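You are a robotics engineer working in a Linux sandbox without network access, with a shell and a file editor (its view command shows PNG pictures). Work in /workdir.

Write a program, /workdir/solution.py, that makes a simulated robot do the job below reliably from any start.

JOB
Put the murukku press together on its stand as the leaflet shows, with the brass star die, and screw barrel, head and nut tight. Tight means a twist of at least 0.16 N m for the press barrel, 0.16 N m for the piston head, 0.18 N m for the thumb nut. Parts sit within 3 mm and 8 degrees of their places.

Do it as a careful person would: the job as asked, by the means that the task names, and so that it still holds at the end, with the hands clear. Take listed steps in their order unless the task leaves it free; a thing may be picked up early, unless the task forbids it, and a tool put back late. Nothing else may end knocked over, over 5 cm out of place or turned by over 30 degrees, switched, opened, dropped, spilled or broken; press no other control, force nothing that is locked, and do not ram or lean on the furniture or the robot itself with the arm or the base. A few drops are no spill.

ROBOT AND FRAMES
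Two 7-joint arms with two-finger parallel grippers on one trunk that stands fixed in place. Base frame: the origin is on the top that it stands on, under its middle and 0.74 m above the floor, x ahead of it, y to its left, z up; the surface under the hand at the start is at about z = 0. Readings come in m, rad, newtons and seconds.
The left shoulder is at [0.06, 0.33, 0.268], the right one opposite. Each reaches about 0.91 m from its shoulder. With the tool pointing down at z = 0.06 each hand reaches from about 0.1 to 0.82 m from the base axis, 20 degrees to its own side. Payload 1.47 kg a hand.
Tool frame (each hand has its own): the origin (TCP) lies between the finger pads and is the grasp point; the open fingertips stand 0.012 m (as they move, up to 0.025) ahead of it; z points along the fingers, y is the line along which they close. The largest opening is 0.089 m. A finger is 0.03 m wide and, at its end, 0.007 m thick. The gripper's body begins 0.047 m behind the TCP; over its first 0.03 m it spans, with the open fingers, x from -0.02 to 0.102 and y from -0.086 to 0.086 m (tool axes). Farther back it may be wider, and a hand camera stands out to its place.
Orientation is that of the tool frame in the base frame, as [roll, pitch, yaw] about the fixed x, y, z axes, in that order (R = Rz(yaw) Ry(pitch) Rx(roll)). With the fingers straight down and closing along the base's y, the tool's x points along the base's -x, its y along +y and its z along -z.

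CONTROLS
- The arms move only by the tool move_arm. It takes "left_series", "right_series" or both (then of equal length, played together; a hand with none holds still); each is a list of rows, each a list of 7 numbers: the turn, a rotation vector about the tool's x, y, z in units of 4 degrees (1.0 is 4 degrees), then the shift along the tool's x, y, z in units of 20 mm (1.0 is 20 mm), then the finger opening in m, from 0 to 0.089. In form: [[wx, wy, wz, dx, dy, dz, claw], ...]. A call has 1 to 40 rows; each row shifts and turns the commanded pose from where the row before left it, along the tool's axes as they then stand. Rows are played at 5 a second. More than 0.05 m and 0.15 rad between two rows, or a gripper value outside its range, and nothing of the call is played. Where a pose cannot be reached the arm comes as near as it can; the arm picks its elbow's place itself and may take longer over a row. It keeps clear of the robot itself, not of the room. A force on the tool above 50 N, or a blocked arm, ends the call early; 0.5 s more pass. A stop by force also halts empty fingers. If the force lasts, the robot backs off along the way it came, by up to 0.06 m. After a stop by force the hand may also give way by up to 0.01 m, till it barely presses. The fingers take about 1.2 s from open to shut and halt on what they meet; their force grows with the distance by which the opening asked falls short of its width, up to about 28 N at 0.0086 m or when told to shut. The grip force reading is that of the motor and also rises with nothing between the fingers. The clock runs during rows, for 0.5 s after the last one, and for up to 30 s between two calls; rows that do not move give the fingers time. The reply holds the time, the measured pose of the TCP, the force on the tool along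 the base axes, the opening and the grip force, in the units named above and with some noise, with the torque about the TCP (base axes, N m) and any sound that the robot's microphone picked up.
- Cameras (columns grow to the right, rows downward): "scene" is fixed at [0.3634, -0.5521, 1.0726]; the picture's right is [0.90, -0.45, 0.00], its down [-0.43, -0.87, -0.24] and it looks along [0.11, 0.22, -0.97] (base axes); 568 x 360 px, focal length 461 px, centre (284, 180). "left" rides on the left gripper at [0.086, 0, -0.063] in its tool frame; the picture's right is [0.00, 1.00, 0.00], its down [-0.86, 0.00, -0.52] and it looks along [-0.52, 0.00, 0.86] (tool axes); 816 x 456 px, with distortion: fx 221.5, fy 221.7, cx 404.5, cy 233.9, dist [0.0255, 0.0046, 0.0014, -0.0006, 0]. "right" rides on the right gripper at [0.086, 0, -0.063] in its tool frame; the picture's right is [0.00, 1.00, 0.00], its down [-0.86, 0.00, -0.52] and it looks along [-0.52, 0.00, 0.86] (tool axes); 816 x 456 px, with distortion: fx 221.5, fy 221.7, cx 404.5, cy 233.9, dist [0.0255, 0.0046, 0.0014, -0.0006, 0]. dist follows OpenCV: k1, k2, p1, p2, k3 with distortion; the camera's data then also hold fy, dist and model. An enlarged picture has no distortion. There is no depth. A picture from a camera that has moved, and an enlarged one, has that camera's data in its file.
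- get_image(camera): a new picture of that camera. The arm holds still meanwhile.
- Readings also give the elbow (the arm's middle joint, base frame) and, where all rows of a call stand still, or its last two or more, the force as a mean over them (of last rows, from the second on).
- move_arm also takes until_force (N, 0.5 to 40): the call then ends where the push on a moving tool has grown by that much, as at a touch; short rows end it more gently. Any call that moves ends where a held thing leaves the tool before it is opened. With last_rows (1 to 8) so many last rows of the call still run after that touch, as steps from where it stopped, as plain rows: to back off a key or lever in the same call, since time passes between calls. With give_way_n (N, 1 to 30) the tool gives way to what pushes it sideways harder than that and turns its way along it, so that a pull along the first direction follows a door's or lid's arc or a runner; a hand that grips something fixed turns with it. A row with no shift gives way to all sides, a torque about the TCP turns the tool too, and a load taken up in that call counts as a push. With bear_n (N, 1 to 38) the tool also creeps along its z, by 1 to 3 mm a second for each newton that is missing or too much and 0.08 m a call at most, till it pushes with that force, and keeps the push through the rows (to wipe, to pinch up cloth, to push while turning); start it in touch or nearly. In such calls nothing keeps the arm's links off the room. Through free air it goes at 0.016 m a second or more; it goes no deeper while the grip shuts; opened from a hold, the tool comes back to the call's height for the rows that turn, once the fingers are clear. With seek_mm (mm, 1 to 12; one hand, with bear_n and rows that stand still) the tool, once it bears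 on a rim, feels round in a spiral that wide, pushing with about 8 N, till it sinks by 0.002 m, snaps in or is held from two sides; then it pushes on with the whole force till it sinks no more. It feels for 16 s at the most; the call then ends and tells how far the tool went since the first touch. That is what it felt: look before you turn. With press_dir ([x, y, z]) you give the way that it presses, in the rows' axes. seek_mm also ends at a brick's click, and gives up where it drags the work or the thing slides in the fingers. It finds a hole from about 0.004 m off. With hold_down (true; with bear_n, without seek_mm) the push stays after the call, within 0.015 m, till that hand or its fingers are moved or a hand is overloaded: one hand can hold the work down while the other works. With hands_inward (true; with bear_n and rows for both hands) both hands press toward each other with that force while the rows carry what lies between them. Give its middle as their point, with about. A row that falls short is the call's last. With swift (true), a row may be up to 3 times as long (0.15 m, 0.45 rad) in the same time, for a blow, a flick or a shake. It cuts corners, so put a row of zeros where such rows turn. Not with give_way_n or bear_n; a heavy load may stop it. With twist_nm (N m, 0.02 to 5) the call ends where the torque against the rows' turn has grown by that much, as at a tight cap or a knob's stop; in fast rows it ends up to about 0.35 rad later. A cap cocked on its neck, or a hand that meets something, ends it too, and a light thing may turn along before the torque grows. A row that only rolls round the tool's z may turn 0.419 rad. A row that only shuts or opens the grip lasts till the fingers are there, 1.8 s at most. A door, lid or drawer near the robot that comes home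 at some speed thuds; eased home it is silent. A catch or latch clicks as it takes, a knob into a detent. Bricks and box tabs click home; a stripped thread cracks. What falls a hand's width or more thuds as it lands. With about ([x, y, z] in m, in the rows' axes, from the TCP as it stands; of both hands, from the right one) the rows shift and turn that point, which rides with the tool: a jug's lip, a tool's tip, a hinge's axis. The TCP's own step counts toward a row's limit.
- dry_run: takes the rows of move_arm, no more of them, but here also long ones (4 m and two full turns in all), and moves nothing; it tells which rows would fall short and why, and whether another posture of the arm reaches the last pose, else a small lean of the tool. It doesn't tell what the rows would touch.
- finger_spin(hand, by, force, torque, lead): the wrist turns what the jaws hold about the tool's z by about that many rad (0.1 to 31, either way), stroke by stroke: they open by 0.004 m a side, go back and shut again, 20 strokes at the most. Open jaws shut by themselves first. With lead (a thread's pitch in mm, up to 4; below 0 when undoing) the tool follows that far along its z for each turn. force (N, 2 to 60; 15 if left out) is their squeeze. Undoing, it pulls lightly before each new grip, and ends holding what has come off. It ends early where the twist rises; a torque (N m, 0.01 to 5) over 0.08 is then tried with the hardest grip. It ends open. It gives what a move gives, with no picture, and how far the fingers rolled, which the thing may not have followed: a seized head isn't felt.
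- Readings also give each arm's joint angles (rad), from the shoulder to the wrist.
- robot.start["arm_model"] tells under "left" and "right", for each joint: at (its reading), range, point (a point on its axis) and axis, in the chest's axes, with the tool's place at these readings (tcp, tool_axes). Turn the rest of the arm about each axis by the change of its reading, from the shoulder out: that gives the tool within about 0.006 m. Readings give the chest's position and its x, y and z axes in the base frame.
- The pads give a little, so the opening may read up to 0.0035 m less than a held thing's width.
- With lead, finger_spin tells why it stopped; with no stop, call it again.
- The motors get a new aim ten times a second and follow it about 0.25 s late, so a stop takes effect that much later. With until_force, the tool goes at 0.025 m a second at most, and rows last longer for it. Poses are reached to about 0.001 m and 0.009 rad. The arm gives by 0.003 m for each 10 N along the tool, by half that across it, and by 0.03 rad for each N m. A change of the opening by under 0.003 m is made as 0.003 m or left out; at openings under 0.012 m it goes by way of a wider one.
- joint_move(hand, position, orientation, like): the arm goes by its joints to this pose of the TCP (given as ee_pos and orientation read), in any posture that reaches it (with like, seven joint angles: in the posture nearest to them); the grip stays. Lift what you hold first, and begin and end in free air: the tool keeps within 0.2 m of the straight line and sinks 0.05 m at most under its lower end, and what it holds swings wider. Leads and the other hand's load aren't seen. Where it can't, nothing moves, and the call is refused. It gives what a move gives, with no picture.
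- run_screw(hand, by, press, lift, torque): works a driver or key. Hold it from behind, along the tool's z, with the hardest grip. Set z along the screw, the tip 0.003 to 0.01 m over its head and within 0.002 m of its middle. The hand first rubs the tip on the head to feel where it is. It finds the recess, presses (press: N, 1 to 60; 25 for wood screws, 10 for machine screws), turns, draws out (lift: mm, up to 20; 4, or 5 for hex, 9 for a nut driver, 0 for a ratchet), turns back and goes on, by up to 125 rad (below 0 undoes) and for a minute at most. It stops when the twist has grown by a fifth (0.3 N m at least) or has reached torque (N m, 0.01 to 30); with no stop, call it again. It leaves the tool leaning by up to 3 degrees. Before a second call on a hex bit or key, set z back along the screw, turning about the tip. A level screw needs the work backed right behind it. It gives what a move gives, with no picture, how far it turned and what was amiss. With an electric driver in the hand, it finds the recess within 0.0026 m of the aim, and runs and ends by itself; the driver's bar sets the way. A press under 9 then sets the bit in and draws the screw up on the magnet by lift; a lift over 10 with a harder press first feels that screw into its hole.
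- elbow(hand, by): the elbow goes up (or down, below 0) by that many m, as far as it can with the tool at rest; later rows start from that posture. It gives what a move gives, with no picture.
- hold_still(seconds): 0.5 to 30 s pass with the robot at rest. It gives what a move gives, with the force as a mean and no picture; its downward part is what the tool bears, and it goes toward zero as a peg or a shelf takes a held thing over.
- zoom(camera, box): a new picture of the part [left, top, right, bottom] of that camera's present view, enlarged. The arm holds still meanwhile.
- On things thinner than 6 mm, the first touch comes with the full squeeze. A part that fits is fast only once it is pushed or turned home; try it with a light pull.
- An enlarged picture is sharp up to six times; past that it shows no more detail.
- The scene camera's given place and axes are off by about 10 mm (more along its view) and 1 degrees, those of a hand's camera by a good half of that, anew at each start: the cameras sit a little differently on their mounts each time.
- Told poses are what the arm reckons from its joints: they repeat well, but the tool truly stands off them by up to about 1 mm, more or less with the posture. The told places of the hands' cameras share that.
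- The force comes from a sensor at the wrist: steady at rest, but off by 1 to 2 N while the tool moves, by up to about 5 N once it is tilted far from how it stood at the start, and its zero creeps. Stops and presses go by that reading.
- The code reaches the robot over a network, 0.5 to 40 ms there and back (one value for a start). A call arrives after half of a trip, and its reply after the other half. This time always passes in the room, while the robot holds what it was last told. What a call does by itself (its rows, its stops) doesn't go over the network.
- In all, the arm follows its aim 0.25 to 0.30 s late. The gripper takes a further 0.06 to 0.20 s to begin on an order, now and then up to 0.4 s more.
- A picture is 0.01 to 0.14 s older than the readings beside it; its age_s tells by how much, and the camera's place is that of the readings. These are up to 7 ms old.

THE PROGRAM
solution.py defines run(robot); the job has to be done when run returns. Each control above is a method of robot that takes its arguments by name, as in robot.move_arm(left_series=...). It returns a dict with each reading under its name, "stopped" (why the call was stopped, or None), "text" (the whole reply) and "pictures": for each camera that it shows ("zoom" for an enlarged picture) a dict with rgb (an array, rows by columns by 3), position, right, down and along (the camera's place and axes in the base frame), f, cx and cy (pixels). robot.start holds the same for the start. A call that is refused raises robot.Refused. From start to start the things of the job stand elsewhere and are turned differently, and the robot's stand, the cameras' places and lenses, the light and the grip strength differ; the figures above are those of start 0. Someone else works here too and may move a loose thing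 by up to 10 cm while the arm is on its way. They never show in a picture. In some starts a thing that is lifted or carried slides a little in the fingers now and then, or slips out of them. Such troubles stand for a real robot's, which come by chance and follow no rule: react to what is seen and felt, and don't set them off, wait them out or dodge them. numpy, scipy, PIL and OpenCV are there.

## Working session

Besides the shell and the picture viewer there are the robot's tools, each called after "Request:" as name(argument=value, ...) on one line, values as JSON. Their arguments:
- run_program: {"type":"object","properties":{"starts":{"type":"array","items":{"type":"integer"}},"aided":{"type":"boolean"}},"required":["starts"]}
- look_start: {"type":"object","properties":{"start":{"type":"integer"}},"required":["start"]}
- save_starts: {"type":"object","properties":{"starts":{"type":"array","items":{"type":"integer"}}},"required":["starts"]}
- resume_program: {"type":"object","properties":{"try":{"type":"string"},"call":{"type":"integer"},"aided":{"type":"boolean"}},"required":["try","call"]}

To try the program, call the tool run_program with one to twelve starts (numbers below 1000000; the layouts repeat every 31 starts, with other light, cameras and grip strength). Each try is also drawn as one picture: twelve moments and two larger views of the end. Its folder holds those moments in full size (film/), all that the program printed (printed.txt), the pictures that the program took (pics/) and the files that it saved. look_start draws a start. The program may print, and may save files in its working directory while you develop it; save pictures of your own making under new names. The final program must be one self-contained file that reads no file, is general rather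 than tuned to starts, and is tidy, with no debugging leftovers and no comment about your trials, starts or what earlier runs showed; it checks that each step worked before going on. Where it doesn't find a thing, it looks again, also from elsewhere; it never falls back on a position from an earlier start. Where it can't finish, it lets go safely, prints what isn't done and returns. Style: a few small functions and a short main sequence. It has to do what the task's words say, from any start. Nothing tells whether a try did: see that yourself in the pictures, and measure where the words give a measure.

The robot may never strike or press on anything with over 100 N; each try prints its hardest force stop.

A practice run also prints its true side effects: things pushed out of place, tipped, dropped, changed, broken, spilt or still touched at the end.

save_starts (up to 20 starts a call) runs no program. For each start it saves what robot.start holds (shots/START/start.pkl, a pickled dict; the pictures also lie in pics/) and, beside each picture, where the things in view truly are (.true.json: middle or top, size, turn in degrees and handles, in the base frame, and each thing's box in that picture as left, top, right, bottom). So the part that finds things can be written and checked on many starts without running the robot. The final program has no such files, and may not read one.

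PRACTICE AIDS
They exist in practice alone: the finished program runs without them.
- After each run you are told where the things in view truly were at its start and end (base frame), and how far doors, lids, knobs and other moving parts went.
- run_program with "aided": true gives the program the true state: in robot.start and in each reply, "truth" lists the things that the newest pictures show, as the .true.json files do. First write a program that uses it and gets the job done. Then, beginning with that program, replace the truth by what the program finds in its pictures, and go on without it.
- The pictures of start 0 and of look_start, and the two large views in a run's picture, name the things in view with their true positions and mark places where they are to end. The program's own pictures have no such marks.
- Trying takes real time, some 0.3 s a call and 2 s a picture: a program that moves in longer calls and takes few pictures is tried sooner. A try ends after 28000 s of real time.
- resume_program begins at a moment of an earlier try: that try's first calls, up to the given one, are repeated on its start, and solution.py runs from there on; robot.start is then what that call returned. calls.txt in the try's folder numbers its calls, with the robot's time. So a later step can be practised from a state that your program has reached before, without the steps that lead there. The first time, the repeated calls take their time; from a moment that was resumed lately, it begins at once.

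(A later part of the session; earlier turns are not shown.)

```bash
cd /workdir; cat dev/src/i_grasp.py dev/src/k_main.py
```

```text
# ---------------------------------------------------------------- taking things up and setting them down

STANDOFF = 0.07
GRAZING_POINTS = (0.0135, 0.0155, 0.011)
LEANS = [pitch * Y for pitch in (-0.9, -0.45, 0, 0.45, 0.9)] + [roll * X for roll in (-0.7, -0.35, 0.35, 0.7)]


class Grasp:
    """A way to hold a thing: the tool's pose, the thing's pose in the tool frame, and the width at the pads.

    In a grazing grasp a corner of each fingertip slides over whatever a low thing lies on. The point along the
    fingertips that meets the thing changes from one attempt to the next.
    """

    def __init__(self, tool, hold, width, cost, grazing=False):
        self.tool, self.hold, self.width, self.cost, self.grazing = tool, hold, width, cost, grazing
        self.opening = min(OPEN, width + (0.008 if grazing else 0.014))


def backed(frame, distance):
    return shifted(frame, -distance * frame[:3, 2])


def approach(tool):
    return [backed(tool, distance) for distance in (0, 0.03, STANDOFF)]


def slant(tool):
    """The angle between the fingers and straight down."""
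    return math.acos(np.clip(-tool[2, 2], -1, 1))


def best_first(options, costs, extra):
    """The options in the order of their costs plus an extra cost that takes long to reckon; None rules one out."""
    heap = [(cost, index, False) for index, cost in enumerate(costs) if cost < math.inf]
    heapq.heapify(heap)
    while heap:
        cost, index, complete = heapq.heappop(heap)
        if complete:
            yield cost, options[index]
        elif (more := extra(options[index])) is not None:
            heapq.heappush(heap, (cost + more, index, True))


def unlike(options, tool_of, count):
    """The first few of the options whose tool poses differ well from those before them."""
    earlier = []
    for _, option in options:
        steps = [change(tool, tool_of(option)) for tool in earlier]
        if all(np.linalg.norm(step[:3]) > 0.04 or np.linalg.norm(step[3:]) > 0.33 for step in steps):
            earlier.append(tool_of(option))
            yield option
            if len(earlier) == count:
                return


def ways_to_hold(thing, direct):
    """Waists and flats, each with a pitch of the tool. In a direct way the thing can go onto the press as it is."""
    if thing.on_edge(thing.pose):
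        return []
    if direct:
        pitches = range(-30, 31, 5) if thing.thin else [0] * (tilt_of(thing.pose) < 6)
        return [(thing.waists[0], math.radians(pitch) * Y) for pitch in pitches]
    return ([(waist, math.radians(pitch) * Y) for waist in thing.waists for pitch in range(-180, 180, 10)]
            + [(flat, sign * math.pi / 2 * X) for flat in thing.flats for sign in (1, -1)])


def all_grasps(thing, direct):
    choices = itertools.product(thing.like_poses(), ways_to_hold(thing, direct), YAWS)
    for frame, ((x, z, width, depth), pitch), yaw in choices:
        axes = turn(yaw * Z) @ turn(pitch) @ DOWN
        up = frame[2, :3] @ axes
        if up[2] > -0.45:
            continue
        cost = slant(frame @ pose(axes=axes)) ** 2 + slant(axes) ** 2 + 3 * up[1] ** 2
        for deep, aside in itertools.product((1.0, 0.7), (0.0, 0.008) if abs(up[0]) > 0.1 else (0.0,)):
            tool = pose((x, 0, z) + axes @ (math.copysign(aside, up[0]), 0, deep * depth - finger_tip(width)), axes)
            if apply(frame @ tool, box((-0.015, 0.015), [0], [finger_tip(width)]))[:, 2].min() > MM:
                yield Grasp(frame @ tool, inverse(tool), width, cost + (1 - deep) + 15 * aside)
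        if thing.height < 0.02 and abs(frame[2, 2]) > 0.999 and abs(up[0]) > 0.4:
            ground, corner = (frame[2, 2] < 0) * thing.height * Z, GRAZING_POINTS[thing.grazed % len(GRAZING_POINTS)]
            tool = pose(ground + axes @ (math.copysign(corner, up[0]), 0, -finger_tip(width)), axes)
            yield Grasp(frame @ tool, inverse(tool), width, cost + 0.7, grazing=True)


def fits_round(thing, grasp):
    """Whether the hand touches the thing with its pads alone."""
    return box_distance(apply(grasp.hold, thing.skin), gripper_boxes(grasp.width + 1.5 * MM)) > 0.4 * MM


def room_at(world, tool, grasp, points):
    """The hand's clearance as it comes to this pose or leaves it."""
    way = [backed(tool, distance) for distance in (0, 0.02, 0.045, STANDOFF)]
    room = world.clearance(way[:1], gripper_boxes(grasp.width), points, ample=0.012)
    return room if room < MM else world.clearance(way, gripper_boxes(grasp.opening), points, ample=room)


def within_range(world, arm, options, tool_of):
    """Those of the options whose tool pose the arm reaches, and from a way back as well."""
    tools = [tool_of(option) for option in options]
    if not tools:
        return []
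    fine = world.reaches(arm, tools) & world.reaches(arm, [backed(tool, STANDOFF) for tool in tools])
    return list(itertools.compress(options, fine))


def stances(thing, grasp):
    """Costs and poses of the tool that set a thing on the table at the origin; a small one may fall a little."""
    tool, hand = inverse(grasp.hold), np.vstack(gripper_corners(grasp.width))
    options, by_flats = [], abs(tool[2, 1]) > 0.5
    for lean in np.radians((0, 90, -90) if thing.tall or by_flats else range(-100, 101, 10)):
        axes = turn(lean * tool[:3, 0 if by_flats else 1])
        stance = pose(-(thing.corners @ axes[2]).min() * Z, axes) @ tool
        if slant(stance) < 1.23:
            fall = max(0, 0.8 * MM - apply(stance, hand)[:, 2].min())
            if fall <= (0 if thing.tall else 0.02):
                options.append((3 * abs(lean) + 60 * fall, shifted(stance, fall * Z)))
    return sorted(options, key=lambda option: option[0])


def grasps_for(world, arm, thing, direct):
    """The grasps that an arm can take, with their costs, the best first."""
    points = world.obstacles(but=[thing])
    points = points[np.linalg.norm(points - thing.centre, axis=1) < 0.34]
    grasps = within_range(world, arm, list(all_grasps(thing, direct)), lambda grasp: grasp.tool)

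    def least(grasp):
        return 3 * max(0, slant(inverse(grasp.hold)) - 1.23)

    def extra(grasp):
        tool = shifted(grasp.tool, 0.005 * grasp.grazing * Z)
        room = room_at(world, tool, grasp, points)
        if room > MM and fits_round(thing, grasp) and (ends := [(0.0,)] if direct else stances(thing, grasp)):
            outward = tool[:3, 0] @ unit(tool[:3, 3] - arm.chain.shoulder)
            return ends[0][0] - least(grasp) + 0.4 * ramp(-room, -6 * MM, 0) + 0.05 * (1 - outward)
        return None
    return best_first(grasps, [grasp.cost + least(grasp) for grasp in grasps], extra)


def last_look(world, arm, thing):
    """Makes sure, just before the fingers go down, that a thing is where it was measured."""
    view = arm.zoom(thing.centre, thing.radius + 0.025)
    frame, match = fit(thing, thing.pose, [view], RESTING, others=neighbours(world, thing))
    if match < 0.4 or np.linalg.norm(apply(frame, thing.middle) - thing.centre) > 5 * MM:
        raise Trouble(f"the {thing.name} has been moved")


def pick(world, arm, thing, direct):
    """Takes a thing up; tells whether the arm could get at it."""
    for grasp in unlike(grasps_for(world, arm, thing, direct), lambda grasp: grasp.tool, 8):
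        arm.claw, lifted = grasp.opening, shifted(grasp.tool, 0.04 * Z)
        if try_travel(world, arm, backed(grasp.tool, STANDOFF), [grasp.tool, lifted]):
            break
    else:
        return False
    last_look(world, arm, thing)
    arm.go(backed(grasp.tool, 0.04))
    bumped = arm.feel(shifted(grasp.tool, 0.007 * grasp.grazing * Z), 6, 3 * MM)
    if grasp.grazing and not bumped:
        thing.grazed += 1
        arm.feel(shifted(grasp.tool, -0.005 * Z), 2, 0.5 * MM)
    if bumped or not arm.shut_on(grasp.width):
        arm.grip(grasp.opening)
        arm.go(backed(arm.aim, STANDOFF), stride=0.015)
        thing.missed += 1
        raise Trouble(f"the fingers have missed the {thing.name}")
    arm.load, arm.grasp, thing.missed = thing, grasp, 0
    arm.go(lifted, stride=0.01)
    return True


def look_in_hand(arm):
    """Notes it if the load has slid or swung in the fingers by more than a picture could mistake."""
    thing, grasp = arm.load, arm.grasp
    thing.pose = arm.pose @ grasp.hold
    if "brass" in thing.colours:
        view = arm.zoom(thing.centre, thing.radius + 0.015, True)
        frame, match = fit(thing, thing.pose, [view], GRIPPED, axes=arm.pose[:3, :3])
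        hold = inverse(arm.pose) @ frame
        slide = apply(hold, thing.middle) - apply(grasp.hold, thing.middle)
        swung = np.linalg.norm(change(grasp.hold, hold)[3:])
        if match > 0.5 and (np.linalg.norm(slide[::2]) > 4.5 * MM or swung > 0.16):
            grasp.hold = shifted(hold, -slide[1] * Y)


def let_go(arm):
    thing, arm.load = arm.load, None
    thing.pose = arm.pose @ arm.grasp.hold
    arm.grip(arm.grasp.opening)
    arm.go(backed(arm.aim, STANDOFF), stride=0.015)


def free_spots(world, thing):
    """Bare places with room round them, and their costs: best within easy reach of an arm that works at the stand."""
    room = cKDTree(world.obstacles(but=[thing])[:, :2]).query(world.bare[:, :2])[0]
    spread_out = np.linalg.norm(thing.corners[:, :2], axis=1).max()
    costs = (np.linalg.norm(world.bare - thing.centre, axis=1) + np.linalg.norm(world.bare - world.axis, axis=1)
             + 8 * np.maximum(0.11 - room, 0))
    reach = [np.linalg.norm((world.bare - arm.chain.shoulder)[:, :2], axis=1) for arm in builders(world)]
    costs += 15 * np.maximum(np.abs(np.array(reach) - 0.45) - 0.15, 0).min(0)
    costs += 10 * np.maximum(0.17 - cKDTree(world.robot_skin[:, :2]).query(world.bare[:, :2])[0], 0)
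    costs += 10 * np.maximum(0.18 - world.bare[:, 0], 0)
    chosen = []
    for index in np.argsort(costs):
        apart = all(np.linalg.norm(world.bare[index] - spot) > 0.05 for spot, _ in chosen)
        if apart and room[index] > spread_out + 0.02 and len(chosen) < 20:
            chosen.append((world.bare[index], costs[index]))
    return chosen


def put_down(world, arm):
    """Sets the load on a bare spot, as upright as the grip allows; if that is lying, it points another way."""
    thing, grasp, points = arm.load, arm.grasp, world.obstacles(but=[arm.load])
    choices, ends = itertools.product(stances(thing, grasp)[:4], free_spots(world, thing), YAWS[::2]), []
    for (stance_cost, stance), (spot, spot_cost), yaw in choices:
        tool = pose(spot, turn(yaw * Z)) @ stance
        ends.append((tool, spot_cost + stance_cost + (tool @ grasp.hold)[:2, 2] @ thing.pose[:2, 2]))
    ends = within_range(world, arm, ends, lambda end: end[0])

    def extra(end):
        room = room_at(world, shifted(end[0], 0.012 * Z), grasp, points)
        turning = np.linalg.norm(change(arm.aim, end[0])[3:])
        return 0.1 * turning + ramp(-room, -0.012, 0) if room > 6 * MM else None
    for tool, _ in unlike(best_first(ends, [end[1] for end in ends], extra), lambda end: end[0], 12):
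        if try_travel(world, arm, shifted(tool, 0.04 * Z), [tool, backed(tool, STANDOFF)]):
            break
    else:
        raise Trouble(f"no room to put the {thing.name} down")
    frame = tool @ grasp.hold
    look_in_hand(arm)
    tool = frame @ inverse(grasp.hold)
    arm.go(shifted(tool, 0.035 * Z))
    arm.feel(shifted(tool, -0.012 * Z), 3, 1.5 * MM)
    let_go(arm)


def shoves(world, thing):
    """Strokes of shut fingertips that take a part toward open table: first pose, way, whether they drag, and cost.

    They push the part from behind, or drag a low one by its top.
    """
    body, points = apply(thing.pose, thing.skin), world.obstacles(but=[thing])
    low, spots = body[:, 2].min(), cKDTree([spot for spot, _ in free_spots(world, thing)])
    above, height = cKDTree(points[points[:, 2] > low + 2 * MM]), low + min(0.3 * (thing.top - low), 0.012)
    for ahead in map(level, YAWS[::2]):
        rooms = [above.query(body + way * ahead)[0].min() for way in (0, 0.015, 0.03, 0.045)]
        if min(rooms) > min(rooms[0] - MM, 4 * MM):
            rolling = (1 - abs(thing.pose[2, 2])) * (1 - abs(thing.pose[:3, 2] @ ahead))
            cost = 20 * spots.query(thing.centre + 0.045 * ahead)[0] + (5 if thing.thin else 1) * rolling
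            rear = ((body - thing.centre) @ ahead).min()
            touches = [((rear - back) * ahead + height * Z, back + 0.035, False, 20 * back) for back in (0.013, 0.025)]
            touches += [(-0.4 * rear * ahead + thing.top * Z, 0.04, True, 1.5)] * int(thing.top - low < 0.02)
            for yaw, lean, (place, way, drags, more) in itertools.product(YAWS[::2], LEANS, touches):
                axes = turn(yaw * Z) @ turn(lean) @ DOWN
                edge = axes @ (-0.015 * np.sign(lean[1]), -0.0075 * np.sign(lean[0]), finger_tip(SHUT))
                start = pose(thing.centre * (1, 1, 0) + place - edge, axes)
                yield start, way * ahead, drags, cost + lean @ lean + more + 0.5 * abs(lean[0])


def push_along(world, arm, start, way, drags=False):
    """Sets the shut fingertips down at a pose and pushes or drags along a way; tells whether the arm got there."""
    arm.claw = SHUT
    if not try_travel(world, arm, backed(start, STANDOFF), [start, shifted(start, way)]):
        return False
    if not arm.feel(shifted(start, 0.008 * Z), 3, 3 * MM):
        arm.feel(start, 2, 0.5 * MM)
    if drags:
        arm.roll(0, wait=5, bear_n=4)
    arm.move(shifted(arm.aim, way), stride=2 * MM, **{"bear_n": 4} if drags else {"until_force": 6})
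    arm.go(shifted(arm.aim, 3 * MM * (Z if drags else -unit(way))), backed(arm.aim, STANDOFF), stride=0.015)
    return True


def shove(world, thing):
    """Moves away a part that the fingers cannot get round; a disc that stands on edge topples."""
    strokes, hand, thing.missed = list(shoves(world, thing)), gripper_boxes(SHUT), 0
    points, others = world.obstacles(), world.obstacles(but=[thing])
    options = [(arm, *stroke) for arm in world.arms
               for stroke in within_range(world, arm, strokes, lambda stroke: stroke[0])]

    def extra(option):
        start, way = shifted(option[1], 3 * MM * Z), option[2]
        room = min(world.clearance(approach(start), hand, points, ample=3 * MM),
                   world.clearance([shifted(start, way / count) for count in (1, 1.5, 3)], hand, others, ample=3 * MM))
        return 0.3 * option[0].waiting if room > 2.5 * MM else None
    ranked = best_first(options, [option[-1] for option in options], extra)
    for *stroke, _ in unlike(ranked, lambda option: option[1], 8):
        if push_along(world, *stroke):
            thing.mirages += [thing.centre] * thing.on_edge(thing.pose)
            thing.lose()
            return
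    raise Trouble(f"the {thing.name} is out of reach")


# ---------------------------------------------------------------- the job

STEPS = [(mount, "ring", "ring in the stand"), (drop_die, "star die", "star die in the ring"),
         (screw_on, "barrel", "barrel screwed in"), (screw_on, "head", "head screwed on"),
         (key_crank, "crank", "crank on the square"), (mount, "washer", "washer on the stud"),
         (screw_on, "nut", "nut screwed on")]


def empty_hand(world, arm):
    """Puts the load down on a bare spot; what is gone or badly held is let down where it is and noted as lost."""
    thing = arm.load
    arm.grip(SHUT)
    thing.pose = arm.pose @ arm.grasp.hold
    with contextlib.suppress(Trouble):
        if arm.holds(arm.grasp.width):
            if np.linalg.norm((thing.pose[:3, 3] - world.axis)[:2]) < 0.02:
                arm.go(shifted(arm.aim, (HEIGHTS[thing.name][0] + 0.02 - foot_height(arm)) * Z), stride=0.01)
            put_down(world, arm)
    if arm.load:
        arm.aim = arm.pose
        if arm.width > 3 * MM:
            arm.move(shifted(arm.aim, -arm.aim[2, 3] * Z), stride=2 * MM, until_force=3)
        let_go(arm)
        thing.lose()


def recover(world):
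    """Leaves both hands empty and in free air."""
    for arm in world.arms:
        arm.aim = arm.pose
        if arm.load:
            empty_hand(world, arm)
        elif not arm.waiting:
            arm.grip(min(OPEN, arm.width + 0.012) if arm.claw == SHUT else arm.claw)
            arm.move(backed(arm.aim, 0.05), stride=0.015)


def persist(world, action, *arguments, tries=25):
    """Tries an action several times, unless the same keeps going wrong; tells whether it has worked."""
    setbacks = []
    while len(setbacks) < tries and (len(setbacks) < 10 or len(set(setbacks[-10:])) > 1):
        try:
            action(world, *arguments)
            return True
        except Trouble as trouble:
            print(f"Setback: {trouble}.")
            setbacks.append(str(trouble))
            if action is not recover and not persist(world, recover, tries=3):
                break
    return False


def withdraw(world):
    for arm in world.arms:
        make_way(world, arm, arm.aim)


def run(robot):
    world, steps = World(robot), list(STEPS)
    if persist(world, get_bearings, robot, tries=2) and persist(world, survey, tries=5):
        persist(world, stand_up, world.things["barrel"], tries=3)
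        while steps and persist(world, steps[0][0], world.things[steps[0][1]]):
            steps.pop(0)
        persist(world, withdraw, tries=2)
    print("Not done: " + ", ".join(step[2] for step in steps) if steps else "The press is put together and tight.")
```

```bash
cd /workdir; cat dev/src/e_arm.py dev/src/f_world.py
```

```text
# ---------------------------------------------------------------- the arms

OPEN, SHUT = 0.089, 0.0
JOINT_MARGINS = np.array([0.3, 0.3, 0.3, 0.1, 0.3, 0.3, 0.3])
SHOULDER, ELBOW, WRIST, LIMBS = 0, 6, 11, slice(3, 12)


def finger_tip(width):
    """How far the fingertips stand ahead of the TCP at this opening."""
    return math.sqrt(0.055 ** 2 - (width / 2 - 0.009) ** 2) - 0.0298


@functools.cache
def gripper_boxes(width):
    """The gripper at this opening as boxes in the tool frame: lowest and highest corners."""
    half, tip = width / 2, finger_tip(width)
    finger = [((-0.015, half, tip - 0.015), (0.015, half + 0.0075, tip)),
              ((-0.016, half, tip - 0.040), (0.016, half + 0.014, tip - 0.015)),
              ((-0.016, half, tip - 0.062), (0.016, half + 0.036, tip - 0.036))]
    mirrored = [((low[0], -high[1], low[2]), (high[0], -low[1], high[2])) for low, high in finger]
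    body = [((-0.020, -half - 0.042, -0.095), (0.020, half + 0.042, -0.047)),
            ((-0.030, -0.058, -0.100), (0.030, 0.058, -0.060)),
            ((-0.042, -0.062, -0.170), (0.042, 0.062, -0.090)),
            ((0.068, -0.018, -0.100), (0.110, 0.018, -0.047)),
            ((0.035, -0.012, -0.135), (0.080, 0.012, -0.070)),
            ((-0.058, -0.022, -0.180), (-0.030, 0.022, -0.068)),
            ((-0.046, -0.046, -0.310), (0.046, 0.046, -0.170))]
    return np.array(finger + mirrored + body)


@functools.cache
def gripper_corners(width):
    return [box(*limits.T) for limits in gripper_boxes(width)]


class Chain:
    """The joints of one arm. Its methods take many postures or poses at once."""

    def __init__(self, model, chest):
        self.zero, self.limits = np.array(model["at"]), np.array(model["range"])
        self.pivots = apply(chest, model["point"])
        self.axes = np.array([chest[:3, :3] @ unit(axis) for axis in model["axis"]])
        self.tool = chest @ pose(model["tcp"], Rotation.from_matrix(np.transpose(model["tool_axes"])).as_matrix())
        self.shoulder = self.pivots[0]

    def forward(self, joints):
        """The tool's poses, and the places and axes of the joints."""
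        frames, pivots, axes = np.tile(np.eye(4), (len(joints), 1, 1)), [], []
        for pivot, axis, angles in zip(self.pivots, self.axes, (joints - self.zero).T):
            pivots.append(frames[:, :3, :3] @ pivot + frames[:, :3, 3])
            axes.append(frames[:, :3, :3] @ axis)
            step = np.tile(np.eye(4), (len(joints), 1, 1))
            step[:, :3, :3] = Rotation.from_rotvec(angles[:, None] * axis).as_matrix()
            step[:, :3, 3] = pivot - step[:, :3, :3] @ pivot
            frames = frames @ step
        return frames @ self.tool, np.stack(pivots, 1), np.stack(axes, 1)

    def solve(self, goals):
        """The postures with the elbow up that reach these poses, and how far each keeps from the arm's limits."""
        joints = np.tile([0.0, 0.3, 0.0, 1.3, 0.0, 1.0, 0.0], (len(goals), 1))
        wrists = goals[:, :3, 3] - 0.27 * goals[:, :3, 2] - self.shoulder
        ahead = bearing(self.forward(joints[:1])[0][0, :3, 3] - self.shoulder)
        joints[:, 0] = np.sign(self.axes[0, 2]) * wrap(np.arctan2(wrists[:, 1], wrists[:, 0]) - ahead)
        frames, _, axes = self.forward(joints)
        twist = Rotation.from_matrix(goals[:, :3, :3] @ frames[:, :3, :3].transpose(0, 2, 1)).as_quat()
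        joints[:, 6] = wrap(2 * np.arctan2((twist[:, :3] * axes[:, 6]).sum(1), twist[:, 3]))
        for _ in range(25):
            frames, pivots, axes = self.forward(joints)
            turns = Rotation.from_matrix(goals[:, :3, :3] @ frames[:, :3, :3].transpose(0, 2, 1)).as_rotvec()
            miss = np.c_[goals[:, :3, 3] - frames[:, :3, 3], 0.2 * turns]
            slopes = np.concatenate([np.cross(axes, frames[:, None, :3, 3] - pivots), 0.2 * axes], 2)
            weighted = slopes * np.array([1, 1, 0.2, 1, 0.5, 1, 1])[:, None]
            damped = slopes.transpose(0, 2, 1) @ weighted + 2e-4 * np.eye(6)
            step = (weighted @ np.linalg.solve(damped, miss[..., None]))[..., 0]
            joints += step / np.maximum(1, np.abs(step).max(1) / 0.4)[:, None]
        joints[:, 6] = wrap(joints[:, 6])
        room = (np.minimum(joints - self.limits[:, 0], self.limits[:, 1] - joints) - JOINT_MARGINS).min(1)
        room = np.minimum(room, 20 * (0.635 - np.linalg.norm(pivots[:, 5] - self.shoulder, axis=1)))
        return joints, np.where(np.linalg.norm(miss, axis=1) < 1 * MM, room, -1.0)

    def bodies(self, goals):
        """For each tool pose, points along upper arm, forearm and wrist, and the room left to the joints."""
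        goals = np.array(goals)
        joints, room = self.solve(goals)
        pivots, hands = self.forward(joints)[1], goals[:, :3, 3] - 0.05 * goals[:, :3, 2]
        links = ((pivots[:, 1], pivots[:, 3]), (pivots[:, 3], pivots[:, 5]), (hands - 0.25 * goals[:, :3, 2], hands))
        return np.concatenate([np.linspace(*ends, 6, axis=1) for ends in links], 1), room


class Arm:
    """One arm with its gripper and camera. It tracks the commanded pose (aim), to which the rows add.

    Its posts are where it may wait while the other arm works; its load is the thing that it carries.
    """

    def __init__(self, robot, side):
        self.robot, self.side, self.lens = robot, side, robot.start["pictures"][side]
        chest = pose(robot.start["chest position"], np.transpose(robot.start["chest axes"]))
        self.chain = Chain(robot.start["arm_model"][side], chest)
        self.read(robot.start)
        self.aim, self.claw, self.eye = self.pose, OPEN, Eye(self.lens)
        self.mount = inverse(self.pose) @ View(self.lens, self.eye).told
        self.load = self.grasp = None
        self.outward = bearing(self.pose[:3, 3] - self.chain.shoulder)
        self.posts, self.steadying = [], False

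    def drawn_in(self, angle):
        """A pose high up and near the shoulder, this far round from where the hand stood at first."""
        place = self.chain.shoulder * (1, 1, 0) + 0.25 * level(self.outward + angle) + 0.55 * Z
        return from_above(place, self.outward + angle + math.pi)

    @property
    def waiting(self):
        return any(gap(self.pose, post) < 0.02 for post in self.posts)

    def read(self, reply):
        reading = {key[len(self.side) + 1:]: value for key, value in reply.items() if key.startswith(self.side)}
        self.pose = pose(reading["ee_pos"], Rotation.from_euler("xyz", reading["orientation"]).as_matrix())
        self.joints, self.width = np.array(reading["joint angles"]), reading["gripper_width"]
        self.force, self.elbow = np.linalg.norm(reading["ft_force"]), np.array(reading["elbow"])
        return reply

    def rows(self, goals, stride=0.04, angle=0.13):
        rows, frame = [], self.aim
        for goal in goals:
            shift, spin = goal[:3, 3] - frame[:3, 3], turn_vector(frame[:3, :3].T @ goal[:3, :3])
            count = max(1, math.ceil(max(np.linalg.norm(shift) / stride, np.linalg.norm(spin) / angle)))
            for index in range(count):
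                axes = frame[:3, :3] @ turn(spin * index / count)
                row = [*np.degrees(spin / count) / 4, *axes.T @ shift / count / 0.02, self.claw]
                rows.append([float(number) for number in row])
            frame = goal
        return rows

    def ask(self, control, **arguments):
        try:
            return control(**arguments)
        except self.robot.Refused as refusal:
            raise Trouble(f"the {self.side} arm refuses: {refusal}") from refusal

    def play(self, rows, **options):
        return self.read(self.ask(self.robot.move_arm, **{self.side + "_series": rows}, **options))

    def off(self, frame):
        """How far the tool is from a pose, counting a radian as 0.1 m."""
        miss = change(self.pose, frame)
        return np.linalg.norm(miss[:3]) + 0.1 * np.linalg.norm(miss[3:])

    def move(self, *goals, stride=0.04, **options):
        """Goes through the poses; tells why it was stopped, if it was."""
        rows = self.rows(goals, stride)
        for first in range(0, len(rows), 40):
            stopped = self.play(rows[first:first + 40], **options)["stopped"]
            if stopped:
                self.aim = self.pose
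                return stopped
        self.aim = goals[-1] if self.off(goals[-1]) < 3 * MM else self.pose
        return None

    def go(self, *goals, stride=0.04):
        """Goes through free air, and makes sure that it has arrived."""
        for _ in range(3):
            stopped = self.move(*goals, stride=stride)
            if stopped:
                raise Trouble(f"the {self.side} arm was stopped: {stopped}")
            miss = self.off(goals[-1])
            if miss < 2 * MM:
                return
            self.aim, goals = self.pose, goals[-1:]
            if self.force > 9:
                raise Trouble(f"the {self.side} arm has met something")
            if miss > 0.04:
                break
        if miss > 4 * MM:
            raise NoRoom(f"the {self.side} arm fell short")

    def lift_elbow(self):
        """Swings the elbow up as far as it goes, with the tool at rest."""
        with contextlib.suppress(self.robot.Refused):
            self.read(self.robot.elbow(hand=self.side, by=0.3))
        self.aim, goal = self.pose, self.aim
        self.go(goal)

    def can_go(self, goals):
        rows = self.rows(goals, stride=0.3, angle=1.0)
        return "would fall short" not in self.ask(self.robot.dry_run, **{self.side + "_series": rows})["text"]

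    def roll(self, angle, step=0.41, wait=0, **options):
        """Turns about the tool's z, clockwise as seen from behind; tells whether a twist has stopped it."""
        count = math.ceil(abs(angle) / step)
        still = [0.0] * 6 + [self.claw]
        turning = [0.0, 0.0, math.degrees(angle / max(count, 1)) / 4, 0.0, 0.0, 0.0, self.claw]
        stopped = self.play(([still] * wait + [turning] * count)[:40], **options)["stopped"]
        self.aim = self.pose if options or stopped else self.aim @ pose(axes=turn(angle * Z))
        if stopped and "torque" not in stopped:
            raise Trouble(f"the {self.side} hand was stopped: {stopped}")
        return bool(stopped)

    def grip(self, claw):
        self.claw = float(np.clip(claw, SHUT, OPEN))
        self.play(self.rows([self.aim]))

    def shut_on(self, width):
        """Shuts the fingers; tells whether they hold something of this width."""
        self.grip(SHUT)
        return self.holds(width)

    def holds(self, width):
        return max(width - 4.5 * MM, 0.5 * MM) < self.width < width + 2 * MM

    def feel(self, goal, force=4.0, stride=MM):
        """Creeps toward a pose; tells whether it has touched something."""
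        stopped = self.move(goal, stride=stride, until_force=force)
        if stopped and "left the tool" in stopped:
            raise Trouble(f"the {self.side} hand has lost its load")
        return bool(stopped)

    def own_parts(self):
        return [apply(self.pose, 1.03 * corners) for corners in gripper_corners(self.width)[:7]]

    def look(self):
        picture = self.ask(self.robot.get_image, camera=self.side)["pictures"][self.side]
        return View(picture, self.eye, self.own_parts())

    def zoom(self, place, radius, between_fingers=False):
        """An enlarged view of the ball of this radius round a place."""
        height, width = self.lens["rgb"].shape[:2]
        local = apply(inverse(self.pose @ self.mount @ self.eye.error), place)
        middle = np.array([self.lens["cx"], self.lens["cy"]]) + self.lens["f"] * local[:2] / local[2]
        half = np.clip(self.lens["f"] * radius * np.linalg.norm(local) / local[2] ** 2, height / 12, height / 2)
        half = half * np.array([width / height, 1])
        middle = np.clip(middle, half, (width, height) - half)
        corners = [int(number) for number in (*(middle - half), *(middle + half))]
        picture = self.ask(self.robot.zoom, camera=self.side, box=corners)["pictures"]["zoom"]
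        return View(picture, self.eye, () if between_fingers else self.own_parts())


# ---------------------------------------------------------------- the room and the ways through it

FAR = 0.04
COLUMN = [lathe((66, 0), (66, 200)), lathe((66, 160), (90, 200), (90, 360))]
MAST = [lathe((52, 0), (52, 90)), MM * box((-140, 85), (-28, 28), (80, 125)),
        MM * np.vstack([box((-25, 25), (-22, 22), [120]), box((-250, -200), (-22, 22), [900])])]


class World:
    """All that is known of the workplace."""

    def __init__(self, robot):
        self.things = make_things()
        self.arms = [Arm(robot, side) for side in ("left", "right")]
        columns = [corners + arm.chain.shoulder * (1, 1, 0) for arm in self.arms for corners in COLUMN]
        self.robot_skin = np.vstack([skin(corners, 0.012) for corners in MAST + columns])
        self.leaflet = Thing("leaflet", [("paper", LEAFLET)], spacing=0.012)
        self.boards = [Thing("board", [("board", corners)], spacing=4 * MM) for corners in BOARDS]
        self.walls, self.bare = np.zeros((0, 4)), np.zeros((0, 3))
        self.stack, self.gauged_by, self.chance = [self.things["stand"]], None, np.random.default_rng(0)

    @property
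    def axis(self):
        """Where the axis of the press meets the table."""
        return self.stack[-1].pose[:3, 3] * (1, 1, 0)

    def take_off(self, part):
        self.stack.remove(part)
        part.lose()

    def place_leaflet(self, frame):
        """The leaflet stands at the back wall; the bench is taken to end a little beyond the robot's work."""
        self.leaflet.pose = frame
        shoulders = apply(inverse(frame), [arm.chain.shoulder for arm in self.arms])[:, 0]
        limits = [(-Y, 0.1), (-X, max(0.72, shoulders.max() + 0.15)), (X, max(0.72, 0.25 - shoulders.min()))]
        self.walls = np.array([[*inward, distance] for inward, distance in limits]) @ inverse(frame)
        for arm in self.arms:
            arm.posts = [arm.drawn_in(0)]
            for way in (0.45, -0.45):
                posts = (arm.drawn_in(way * count) for count in range(1, 4))
                arm.posts += itertools.takewhile(lambda post: self.has_room(arm, post), posts)

    def has_room(self, arm, post):
        bodies, room = arm.chain.bodies([post])
        hand = self.clearance([post], gripper_boxes(OPEN), self.robot_skin)
        return room[0] > 0 and self.inside_walls(bodies[0, 3:]).min() > 0.08 and hand >= FAR

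    def other(self, arm):
        return self.arms[arm is self.arms[0]]

    def located(self, but=()):
        return [thing for thing in self.things.values() if thing.pose is not None and thing not in but]

    def obstacles(self, but=()):
        things = [apply(thing.pose, thing.skin)
                  for thing in self.located(but) + self.boards + [self.leaflet] if thing.pose is not None]
        hands = [apply(arm.pose, skin(corners, 0.008))
                 for arm in self.arms if arm.steadying for corners in gripper_corners(arm.width)]
        return np.vstack([self.robot_skin] + things + hands)

    def to_walls(self, points):
        return points @ self.walls[:, :3].T + self.walls[:, 3]

    def inside_walls(self, points):
        return self.to_walls(points).min(-1, initial=1.0)

    def wall_room(self, bodies):
        """How far the limbs keep from the walls in each posture; the elbow may swing toward the back wall."""
        upper, whole = (bodies[:, joint] - bodies[:, SHOULDER] for joint in (ELBOW, WRIST))
        swing = 0.5 * np.cross(whole, upper) / np.linalg.norm(whole, axis=1)[:, None]
        return np.minimum(self.inside_walls(bodies[:, LIMBS]).min(1),
                          self.to_walls(bodies[:, ELBOW])[:, 0] - np.abs(swing @ self.walls[0, :3]))

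    def on_bench(self, places):
        """Those of the places that are not behind a wall, under the leaflet or in the robot."""
        outline = apply(self.leaflet.pose, LEAFLET)[:, :2]
        axes = cKDTree([(0, 0)] + [arm.chain.shoulder[:2] for arm in self.arms])
        return places[(self.inside_walls(places) > 0) & (axes.query(places[:, :2])[0] > 0.075)
                      & (in_polygon(places[:, :2], outline[hull_order(outline)]) < 0)]

    def clearance(self, frames, boxes, points, corners=None, ample=FAR):
        """The least distance of the boxes, carried through these poses, to the points, the table and the walls."""
        if corners is None:
            corners = boxes[:, list(itertools.product((0, 1), repeat=3)), range(3)].reshape(-1, 3)
        placed = np.vstack([apply(frame, corners) for frame in frames])
        least = min(ample, placed[:, 2].min(), self.inside_walls(placed).min() - 0.02)
        low, high = boxes[:, 0].min(0)[:, None] - ample, boxes[:, 1].max(0)[:, None] + ample
        for frame in frames:
            if least > -2 * MM:
                local = frame[:3, :3].T @ points.T - (frame[:3, 3] @ frame[:3, :3])[:, None]
                least = min(least, box_distance(local[:, ((local > low) & (local < high)).all(0)].T, boxes))
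        return least

    def distances(self, arm, bodies):
        """How far each of these bodies of an arm keeps from the other arm at each place where that may wait."""
        other = self.other(arm)
        waiting = other.chain.bodies([other.pose] if other.steadying else other.posts)[0]
        return np.array([cKDTree(body).query(bodies)[0].min(1) for body in waiting])

    def reaches(self, arm, frames):
        """For each tool pose, whether the arm gets there, clear of walls, leaflet and the other arm."""
        bodies, room = arm.chain.bodies(frames)
        clear = self.distances(arm, bodies).max(0) > (0.1 if self.other(arm).steadying else 0.14)
        clear &= cKDTree(apply(self.leaflet.pose, self.leaflet.skin)).query(bodies[:, LIMBS])[0].min(1) > 0.08
        return clear & (self.wall_room(bodies) > 0.08) & (room > 0)


def between(start, goal, stride=0.02):
    step = change(start, goal)
    count = max(1, math.ceil(max(np.linalg.norm(step[:3]) / stride, np.linalg.norm(step[3:]) / (6 * stride))))
    return [nudge(start, step * (index + 1) / count) for index in range(count)]


def filled_in(start, route, stride=0.02):
    return [frame for pair in zip([start] + route, route) for frame in between(*pair, stride)]


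def within_reach(arm, frame):
    """The pose, drawn toward the shoulder as far as the arm needs it."""
    wrist = frame[:3, 3] - 0.27 * frame[:3, 2] - arm.chain.shoulder
    excess = np.linalg.norm(wrist[:2]) - math.sqrt(max(0.67 ** 2 - wrist[2] ** 2, 0.01))
    return shifted(frame, -max(excess, 0) * unit(wrist * (1, 1, 0)))


def routes(arm, goal):
    """Ways to the goal, the lowest first: up, across with the wrist turning the way that its joint allows, down."""
    start, end = arm.aim, arm.chain.solve(goal[None])[0][0]
    count = 2 + int(max(np.abs(end - arm.joints).max() / 0.35, gap(start, goal) / 0.08))
    arc = arm.chain.forward(np.linspace(arm.joints, end, count))[0]
    line = np.linspace(start[:3, 3], goal[:3, 3], count)
    bends = (0, arc[:, :3, 3] - line, line - arc[:, :3, 3], 0.18 * (arm.chain.shoulder - line))
    for height in (0.0, 0.1, 0.14, 0.18, 0.22, 0.27, 0.32, 0.38, 0.44):
        if height == 0 or height > line[:, 2].min():
            for bend in bends:
                places = line + bend * (X + Y)
                places[:, 2] = np.maximum(places[:, 2], height)
                axes = [start[:3, :3], *arc[1:-1, :3, :3], goal[:3, :3]]
                stops = [pose(*stop) for stop in zip(places, axes)]
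                yield [within_reach(arm, stop) if height else stop for stop in stops] + [goal]


def route_is_free(world, arm, route, widening):
    """Whether hand and load keep a safe distance; from a tight place at either end it has to grow at this rate."""
    wall_room = world.wall_room(arm.chain.bodies([arm.aim] + route)[0])
    if wall_room.min() < min(0.07, wall_room[0], wall_room[-1]) - 0.015:
        return False
    frames, points = filled_in(arm.aim, route), world.obstacles(but=[arm.load])
    bodies = [(np.eye(4), gripper_boxes(max(arm.width, arm.claw)), None)]
    if arm.load:
        bounds = np.array([(corners.min(0), corners.max(0)) for _, corners in arm.load.pieces])
        bodies.append((arm.grasp.hold, bounds, arm.load.corners))
    for offset, boxes, corners in bodies:
        ends = [(end, world.clearance([end @ offset], boxes, points, corners)) for end in (arm.aim, route[-1])]
        for frame in frames[::-1]:
            needed = min(room - 2 * MM + widening * max(0, gap(frame, end) - 0.03) for end, room in ends)
            if world.clearance([frame @ offset], boxes, points, corners) < min(needed, 0.015):
                return False
    return True


def mind_elbow(world, arm, route):
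    """Lifts the elbow if it has drifted down or toward a wall; tells how many stops of a route are safe for it."""
    tops = arm.chain.bodies([arm.pose] + route)[0][:, ELBOW]
    rooms = world.to_walls(tops)
    drift = rooms[0] - world.to_walls(arm.elbow)
    if tops[0, 2] - arm.elbow[2] > 0.06 or ((drift > 0.015) & (rooms[:3] - 3 * drift < 0.1)).any():
        arm.lift_elbow()
        drift = rooms[0] - world.to_walls(arm.elbow)
    tight = (rooms - drift).min(1) - 0.03 * np.arange(len(rooms)) < 0.13
    return int(np.clip(np.argmax(np.r_[tight, True]) - 1, 1, 4))


def follow(world, arm, route, stride):
    """Goes along a route in legs, since the elbow drifts aside as the hand moves."""
    route = filled_in(arm.aim, route, 0.08)
    while route:
        count = mind_elbow(world, arm, route)
        arm.go(*route[:count], stride=stride)
        route = route[count:]
    mind_elbow(world, arm, [])


def go_by_free_route(world, arm, goal, onward=()):
    """Goes to a pose if there is a free way there, and on from there through the onward poses."""
    free = ((route, stride) for widening, stride in ((1.0, 0.03 if arm.load else 0.045), (0.03, 0.015))
            for route in routes(arm, goal) if route_is_free(world, arm, route, widening))
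    for route, stride in itertools.islice(free, 7):
        if arm.can_go(route + list(onward)):
            follow(world, arm, route, stride)
            return True
    return False


def make_way(world, arm, goal):
    """Sends the other arm to the post that leaves an arm the most room on its way."""
    other = world.other(arm)
    if not other.steadying:
        bodies = arm.chain.bodies(between(arm.aim, goal, 0.1))[0]
        room = np.minimum(world.distances(arm, bodies).min(1), 0.24)
        away = np.array([gap(other.pose, post) for post in other.posts])
        for index in np.argsort(0.04 * (away > 0.02) + 0.02 * away - room):
            if away[index] < 0.02 or go_by_free_route(world, other, other.posts[index]):
                break


def try_travel(world, arm, goal, onward=()):
    """Moves the hand, with what it holds, to a pose in free air; tells whether there was a way."""
    make_way(world, arm, goal)
    return go_by_free_route(world, arm, goal, onward)
```

```bash
cd /workdir; ls; ls -d tries/* 2>/dev/null | tail -20; cat dev/t61.py; cat dev/x14.py; cat dev/t14.py | head -120
```

```text
dev
pics
runs
shots
solution.py
start0
from mock import *
import time
def setup(layout, crank_yaw, stack=('ring', 'star die', 'barrel', 'head', 'crank')):
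    g = src('abcdefghijk'); pose, turn, Z, Y = g['pose'], g['turn'], g['Z'], g['Y']
    T = true(layout); robot = Mock(g, layout); w = g['World'](robot); w.robot = robot
    scene = robot.start['pictures']['scene']
    views = [g['View'](scene, g['Eye'](scene))] + [g['View'](a.lens, a.eye, a.own_parts()) for a in w.arms]
    w.place_leaflet(g['find_leaflet'](views)[0])
    w.stack[0].pose = pose(T['press stand']['centre'][:2] + [0])
    for n in stack: g['add_to_stack'](w, w.things[n])
    if 'crank' in stack: w.things['crank'].pose[:3, :3] = turn(np.radians(crank_yaw) * Z)
    for b, n in zip(w.boards, ('die board', 'crank board')): b.pose = pose(T[n]['centre'][:2] + [0], turn(np.radians(T[n]['yaw']) * Z)) if n in T else None
    w.bare = w.on_bench(g['apply'](w.leaflet.pose, g['box'](np.arange(-.55, .55, .01), np.arange(-.42, -.1, .01), [0])))
    return g, T, robot, w
if __name__ == '__main__':
    g, T, robot, w = setup(22, -115); G = type('G', (), g); th = w.things['washer']; th.pose = G.pose((0.211, -0.098, 0))
    points = w.obstacles(but=[th])
    for direct in (True, False):
        allg = list(G.all_grasps(th, direct))
        for arm in w.arms:
            inr = G.within_range(w, arm, allg, lambda x: x.tool)
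            rooms = np.array([G.room_at(w, G.shifted(x.tool, 0.005 * x.grazing * G.Z), x, points) for x in inr])
            print(direct, arm.side, len(allg), len(inr), 'room>1mm', (rooms > 0.001).sum(), 'max', rooms.max(initial=-1), 'final', len(list(G.grasps_for(w, arm, th, direct))))
        rooms = np.array([G.room_at(w, G.shifted(x.tool, 0.005 * x.grazing * G.Z), x, points) for x in allg])
        print(' any arm', (rooms > 0.001).sum(), sorted({(round(np.degrees(G.slant(x.tool))), round(np.degrees(G.bearing(-x.tool[:3, 2]))), int(np.sign(x.tool[2, 0]))) for x, r in zip(allg, rooms) if r > 0.001}))
    st = list(G.shoves(w, th)); print('strokes', len(st), sorted({round(np.degrees(G.bearing(s[1]))) for s in st}))
    hand = G.gripper_boxes(0.0); pts, others = w.obstacles(), w.obstacles(but=[th])
    for arm in w.arms:
        inr = G.within_range(w, arm, st, lambda s: s[0])
        r = np.array([[w.clearance(G.approach(G.shifted(s[0], 0.003 * G.Z)), hand, pts, ample=0.003), w.clearance([G.shifted(s[0], 0.003 * G.Z + s[1] / c) for c in (1, 1.5, 3)], hand, others, ample=0.003)] for s in inr])
        print(arm.side, len(inr), (r > 0.0025).sum(0), (r.min(1) > 0.0025).sum())

def rebuilt(robot, number, axis, stack, crank_yaw, boards, loose):
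    global T0
    T0 = _time.time(); robot = Spy(robot); robot.start = _pickle.load(open('/workdir/shots/%d/start.pkl' % number, 'rb'))
    if 'pictures' not in robot.start: robot.start['pictures'] = {c: robot.start[c] for c in ('scene', 'left', 'right')}
    w = World(robot); scene = robot.start['pictures']['scene']
    w.place_leaflet(find_leaflet([View(scene, Eye(scene))] + [View(a.lens, a.eye, a.own_parts()) for a in w.arms])[0])
    r = robot.hold_still(seconds=0.5)
    for a in w.arms: a.read(r); a.aim = a.pose
    w.stack[0].pose = pose(axis)
    for n in stack: add_to_stack(w, w.things[n])
    w.things['crank'].pose[:3, :3] = turn(np.radians(crank_yaw) * Z)
    for b, (x, y, yaw) in zip(w.boards, boards): b.pose = pose((x, y, 0), turn(np.radians(yaw) * Z))
    for n, p in loose.items(): w.things[n].pose = pose(p)
    w.bare = w.on_bench(apply(w.leaflet.pose, box(np.arange(-.55, .55, .01), np.arange(-.42, -.1, .01), [0])))
    return w
_pa = push_along
def push_along(world, arm, start, way, drags=False):
    r = _pa(world, arm, start, way, drags); log('  = push_along', r, arm.side, 'drags' if drags else 'pushes', start[:3, 3], start[:3, 2], way); return r
def run(robot):
    w = rebuilt(robot, 239, (0.191, -0.024, 0), ('ring', 'star die', 'barrel', 'head', 'crank'), -115, [(0.256, 0.277, -89), (0.265, -0.33, -90)],
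                {'washer': (0.211, -0.098, 0), 'nut': (0.186, -0.321, 0.012), 'copper die': (0.208, 0.196, 0.021), 'steel die': (0.204, 0.356, 0.021)})
    try:
        for action, name, _ in STEPS[5:6]:
            if not persist(w, action, w.things[name], tries=4): print('FAILED', name); break
    except Exception: log(_tb.format_exc()); builtins.print(_tb.format_exc()[-600:])
"""Planning check of the whole job on the kinematic mock, perception replaced by truth."""
from mock import *
import time, traceback
def trial(s,verbose=False):
    g=src('abcdefghijk'); G=type('G',(),g); pose,turn,Z,X,Y,apply=g['pose'],g['turn'],g['Z'],g['X'],g['Y'],g['apply']
    T=true(s); robot=Mock(g,s); out=[]
    for d in glob.glob('/workdir/runs/02[35]_start%d'%s): T=dict(pickle.load(open(d+'/shots.pkl','rb'))[-1]['truth'],**T)
    def tp(thing):
        t=T[NAMES[thing.name]]; R=turn(np.radians(t['yaw'])*Z)@turn(np.radians(t['tilt'])*X)
        f=pose(t['centre'],R)@pose(-thing.middle); low=apply(f,thing.corners)[:,2].min()
        if t['tilt']<3 or low<0: f[2,3]+=min((h-low for h in g['LEVELS']),key=abs)
        if thing.name in FLIP: f=f@pose(thing.height*Z,turn(np.pi*X))
        return f
    def identify(world,thing,*a):
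        if thing.pose is not None: return True
        if NAMES[thing.name] in T: thing.pose=tp(thing); return True
    def spot(world,*a): world.stack[0].pose=tp(world.stack[0]); return True
    def map_table(world,views):
        for b,n in zip(world.boards,('die board','crank board')): b.pose=pose(T[n]['centre'][:2]+[0],turn(np.radians(T[n]['yaw'])*Z)) if n in T else None
        world.bare=world.on_bench(apply(world.leaflet.pose,g['box'](np.arange(-.55,.55,.01),np.arange(-.42,-.1,.01),[0])))
    g.update(identify=identify,spot_stand=spot,map_table=map_table,settle=lambda th,st,v,o:(st,1.0),fit=lambda th,st,*a,**k:(st,1.0),fit_mounting=lambda *a:1.0,fit_stack=lambda w,v:(w.stack[0].pose[:3,3].copy(),)*2)
    g['mistaken']=lambda *a:False; g['check_thread']=lambda *a:None
    A=g['Arm']; bp=g['best_place']; g['best_place']=lambda v,m,f,st,an:(f[0],1) if st==0 else bp(v,m,f,st,an)
    def feel(self,goal,force=4,stride=.001):
        who=sys._getframe(1).f_code.co_name
        up=0 if force==6 else {'seat':0 if force==2 else .004,'touch_rim':.008,'feel_top':.008,'drop_die':.006,'tighten_under_palm':.005,'put_down':.012,'pick':.005}.get(who,0)
        self.move(g['shifted'](goal,up*Z),stride=.01); return up>0
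    def shut_on(self,width): self.claw=0.0; robot.held[self.side]=width; self.grip(0); return True
    grip0=A.grip
    def grip(self,claw):
        if claw>0: robot.held[self.side]=0
        grip0(self,claw)
    roll0=A.roll
    def roll(self,angle,step=.41,wait=0,**o):
        roll0(self,angle,step,wait,**o); return 'twist_nm' in o
    A.feel,A.shut_on,A.grip,A.roll=feel,shut_on,grip,roll
    def wrap(name,show):
        f=g[name]
        def w(*a,**k):
            r=f(*a,**k); out.append(show(r,*a))
            if verbose: print(out[-1])
            return r
        g[name]=w
    wrap('pick',lambda r,w,a,t,d:'%s%s%s%s'%(t.name[:2],a.side[0].upper(),'' if d else '*','(%.0f)'%np.degrees(g['slant'](a.aim)) if r else '!'))
    wrap('come_to_turn',lambda r,*a:'s%.1f'%r[2]); wrap('stop_steadying',lambda r,w,h:'help(%.0f%s)'%(np.degrees(g['slant'](h.aim)),'u' if h.aim[2,0]>0 else 'd'))
    g['print']=lambda *a:out.append('['+a[0]+']') if 'put together' not in a[0] else None
    if os.environ.get('STEPS'): g['STEPS']=g['STEPS'][:int(os.environ['STEPS'])]
    if HOOK: HOOK(g,robot)
    t0=time.time()
    try: g['run'](robot)
    except Exception: traceback.print_exc()
    print(s,' '.join(out),'t=%.0f calls %d pics %d dry %d/%d cpu %.0f'%(robot.t,robot.calls,robot.pics,robot.dryfail,robot.dry,time.time()-t0),flush=True)
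HOOK=None; FLIP=os.environ.get('FLIP','').split(',')
if __name__=='__main__':
  for s in map(int,sys.argv[1:]): trial(s)
```

```bash
cd /workdir; ls runs | tail -30; ls runs/061_start237; sed -n 1,60p runs/061_start237/printed.txt | cut -c1-250; wc -l runs/061_start237/calls.txt; sed -n 400,520p runs/061_start237/calls.txt | cut -c1-200
```

```text
055_start128
056_start128
057_start128
058_start128
059_start125
060_start217
060_start218
060_start219
060_start220
060_start221
060_start222
060_start223
060_start224
060_start225
060_start226
060_start227
060_start228
061_start229
061_start230
061_start231
061_start232
061_start233
061_start234
061_start235
061_start236
061_start237
061_start238
061_start239
061_start240
063_start239
calls.txt
film
film.png
pics
printed.txt
solution.py
Setback: the left hand cannot get over the press.
Setback: the left hand cannot get over the press.
Setback: the left hand cannot get over the press.
Setback: the left hand cannot get over the press.
Setback: the left hand cannot get over the press.
Setback: the fingers have missed the nut.
The press is put together and tight.
1254 runs/061_start237/calls.txt
400 583.9 s move_arm
401 584.6 s move_arm
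402 585.2 s dry_run
403 588.9 s move_arm
404 589.7 s move_arm
405 592.0 s move_arm
406 592.0 s zoom
407 592.2 s dry_run
408 594.8 s move_arm
409 597.8 s move_arm
410 599.7 s move_arm
411 599.7 s zoom
412 600.2 s dry_run
413 602.9 s move_arm
414 606.1 s move_arm
415 606.1 s zoom
416 606.4 s dry_run
417 608.9 s move_arm
418 611.9 s move_arm
419 612.6 s move_arm
420 615.5 s move_arm
421 617.5 s move_arm
422 617.5 s zoom
423 619.1 s dry_run
424 621.2 s move_arm
425 624.2 s move_arm
426 627.0 s move_arm
427 627.7 s move_arm
428 628.6 s move_arm
429 628.7 s zoom
430 629.7 s move_arm
431 633.0 s move_arm
432 634.9 s move_arm
433 636.4 s move_arm
434 637.3 s dry_run
435 637.5 s dry_run
436 637.6 s dry_run
437 637.7 s dry_run
438 637.8 s dry_run
439 637.9 s dry_run
440 638.0 s dry_run
441 638.7 s dry_run
442 638.8 s dry_run
443 638.9 s dry_run
444 639.0 s dry_run
445 639.0 s dry_run
446 639.1 s dry_run
447 639.2 s dry_run
448 640.0 s dry_run
449 640.2 s dry_run
450 640.3 s dry_run
451 640.3 s dry_run
452 640.4 s dry_run
453 640.5 s dry_run
454 640.5 s dry_run
455 641.4 s dry_run
456 641.5 s dry_run
457 641.6 s dry_run
458 641.7 s dry_run
459 641.8 s dry_run
460 641.9 s dry_run
461 641.9 s dry_run
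462 642.4 s dry_run
463 642.6 s dry_run
464 642.7 s dry_run
465 642.8 s dry_run
466 642.9 s dry_run
467 642.9 s dry_run
468 643.0 s dry_run
469 643.8 s dry_run
470 644.0 s dry_run
471 644.1 s dry_run
472 644.2 s dry_run
473 644.2 s dry_run
474 644.3 s dry_run
475 644.4 s dry_run
476 645.0 s dry_run
477 645.1 s dry_run
478 645.2 s dry_run
479 645.3 s dry_run
480 645.3 s dry_run
481 645.4 s dry_run
482 645.5 s dry_run
483 646.4 s dry_run
484 646.6 s dry_run
485 646.7 s dry_run
486 646.8 s dry_run
487 646.9 s dry_run
488 647.0 s dry_run
489 647.1 s dry_run
490 647.8 s move_arm
491 648.7 s dry_run
492 650.0 s move_arm
493 650.0 s zoom
494 650.9 s move_arm
495 656.6 s move_arm
496 657.7 s move_arm
497 659.3 s move_arm
498 659.8 s dry_run
499 663.4 s move_arm
500 665.0 s move_arm
501 665.0 s zoom
502 665.1 s dry_run
503 667.7 s move_arm
504 670.8 s move_arm
505 673.7 s move_arm
506 675.6 s move_arm
507 675.7 s zoom
508 677.1 s dry_run
509 679.2 s move_arm
510 682.2 s move_arm
511 684.9 s move_arm
512 685.9 s move_arm
513 686.6 s move_arm
514 686.7 s zoom
515 687.7 s move_arm
516 691.0 s move_arm
517 692.9 s move_arm
518 694.2 s move_arm
519 694.7 s dry_run
520 694.8 s dry_run
```

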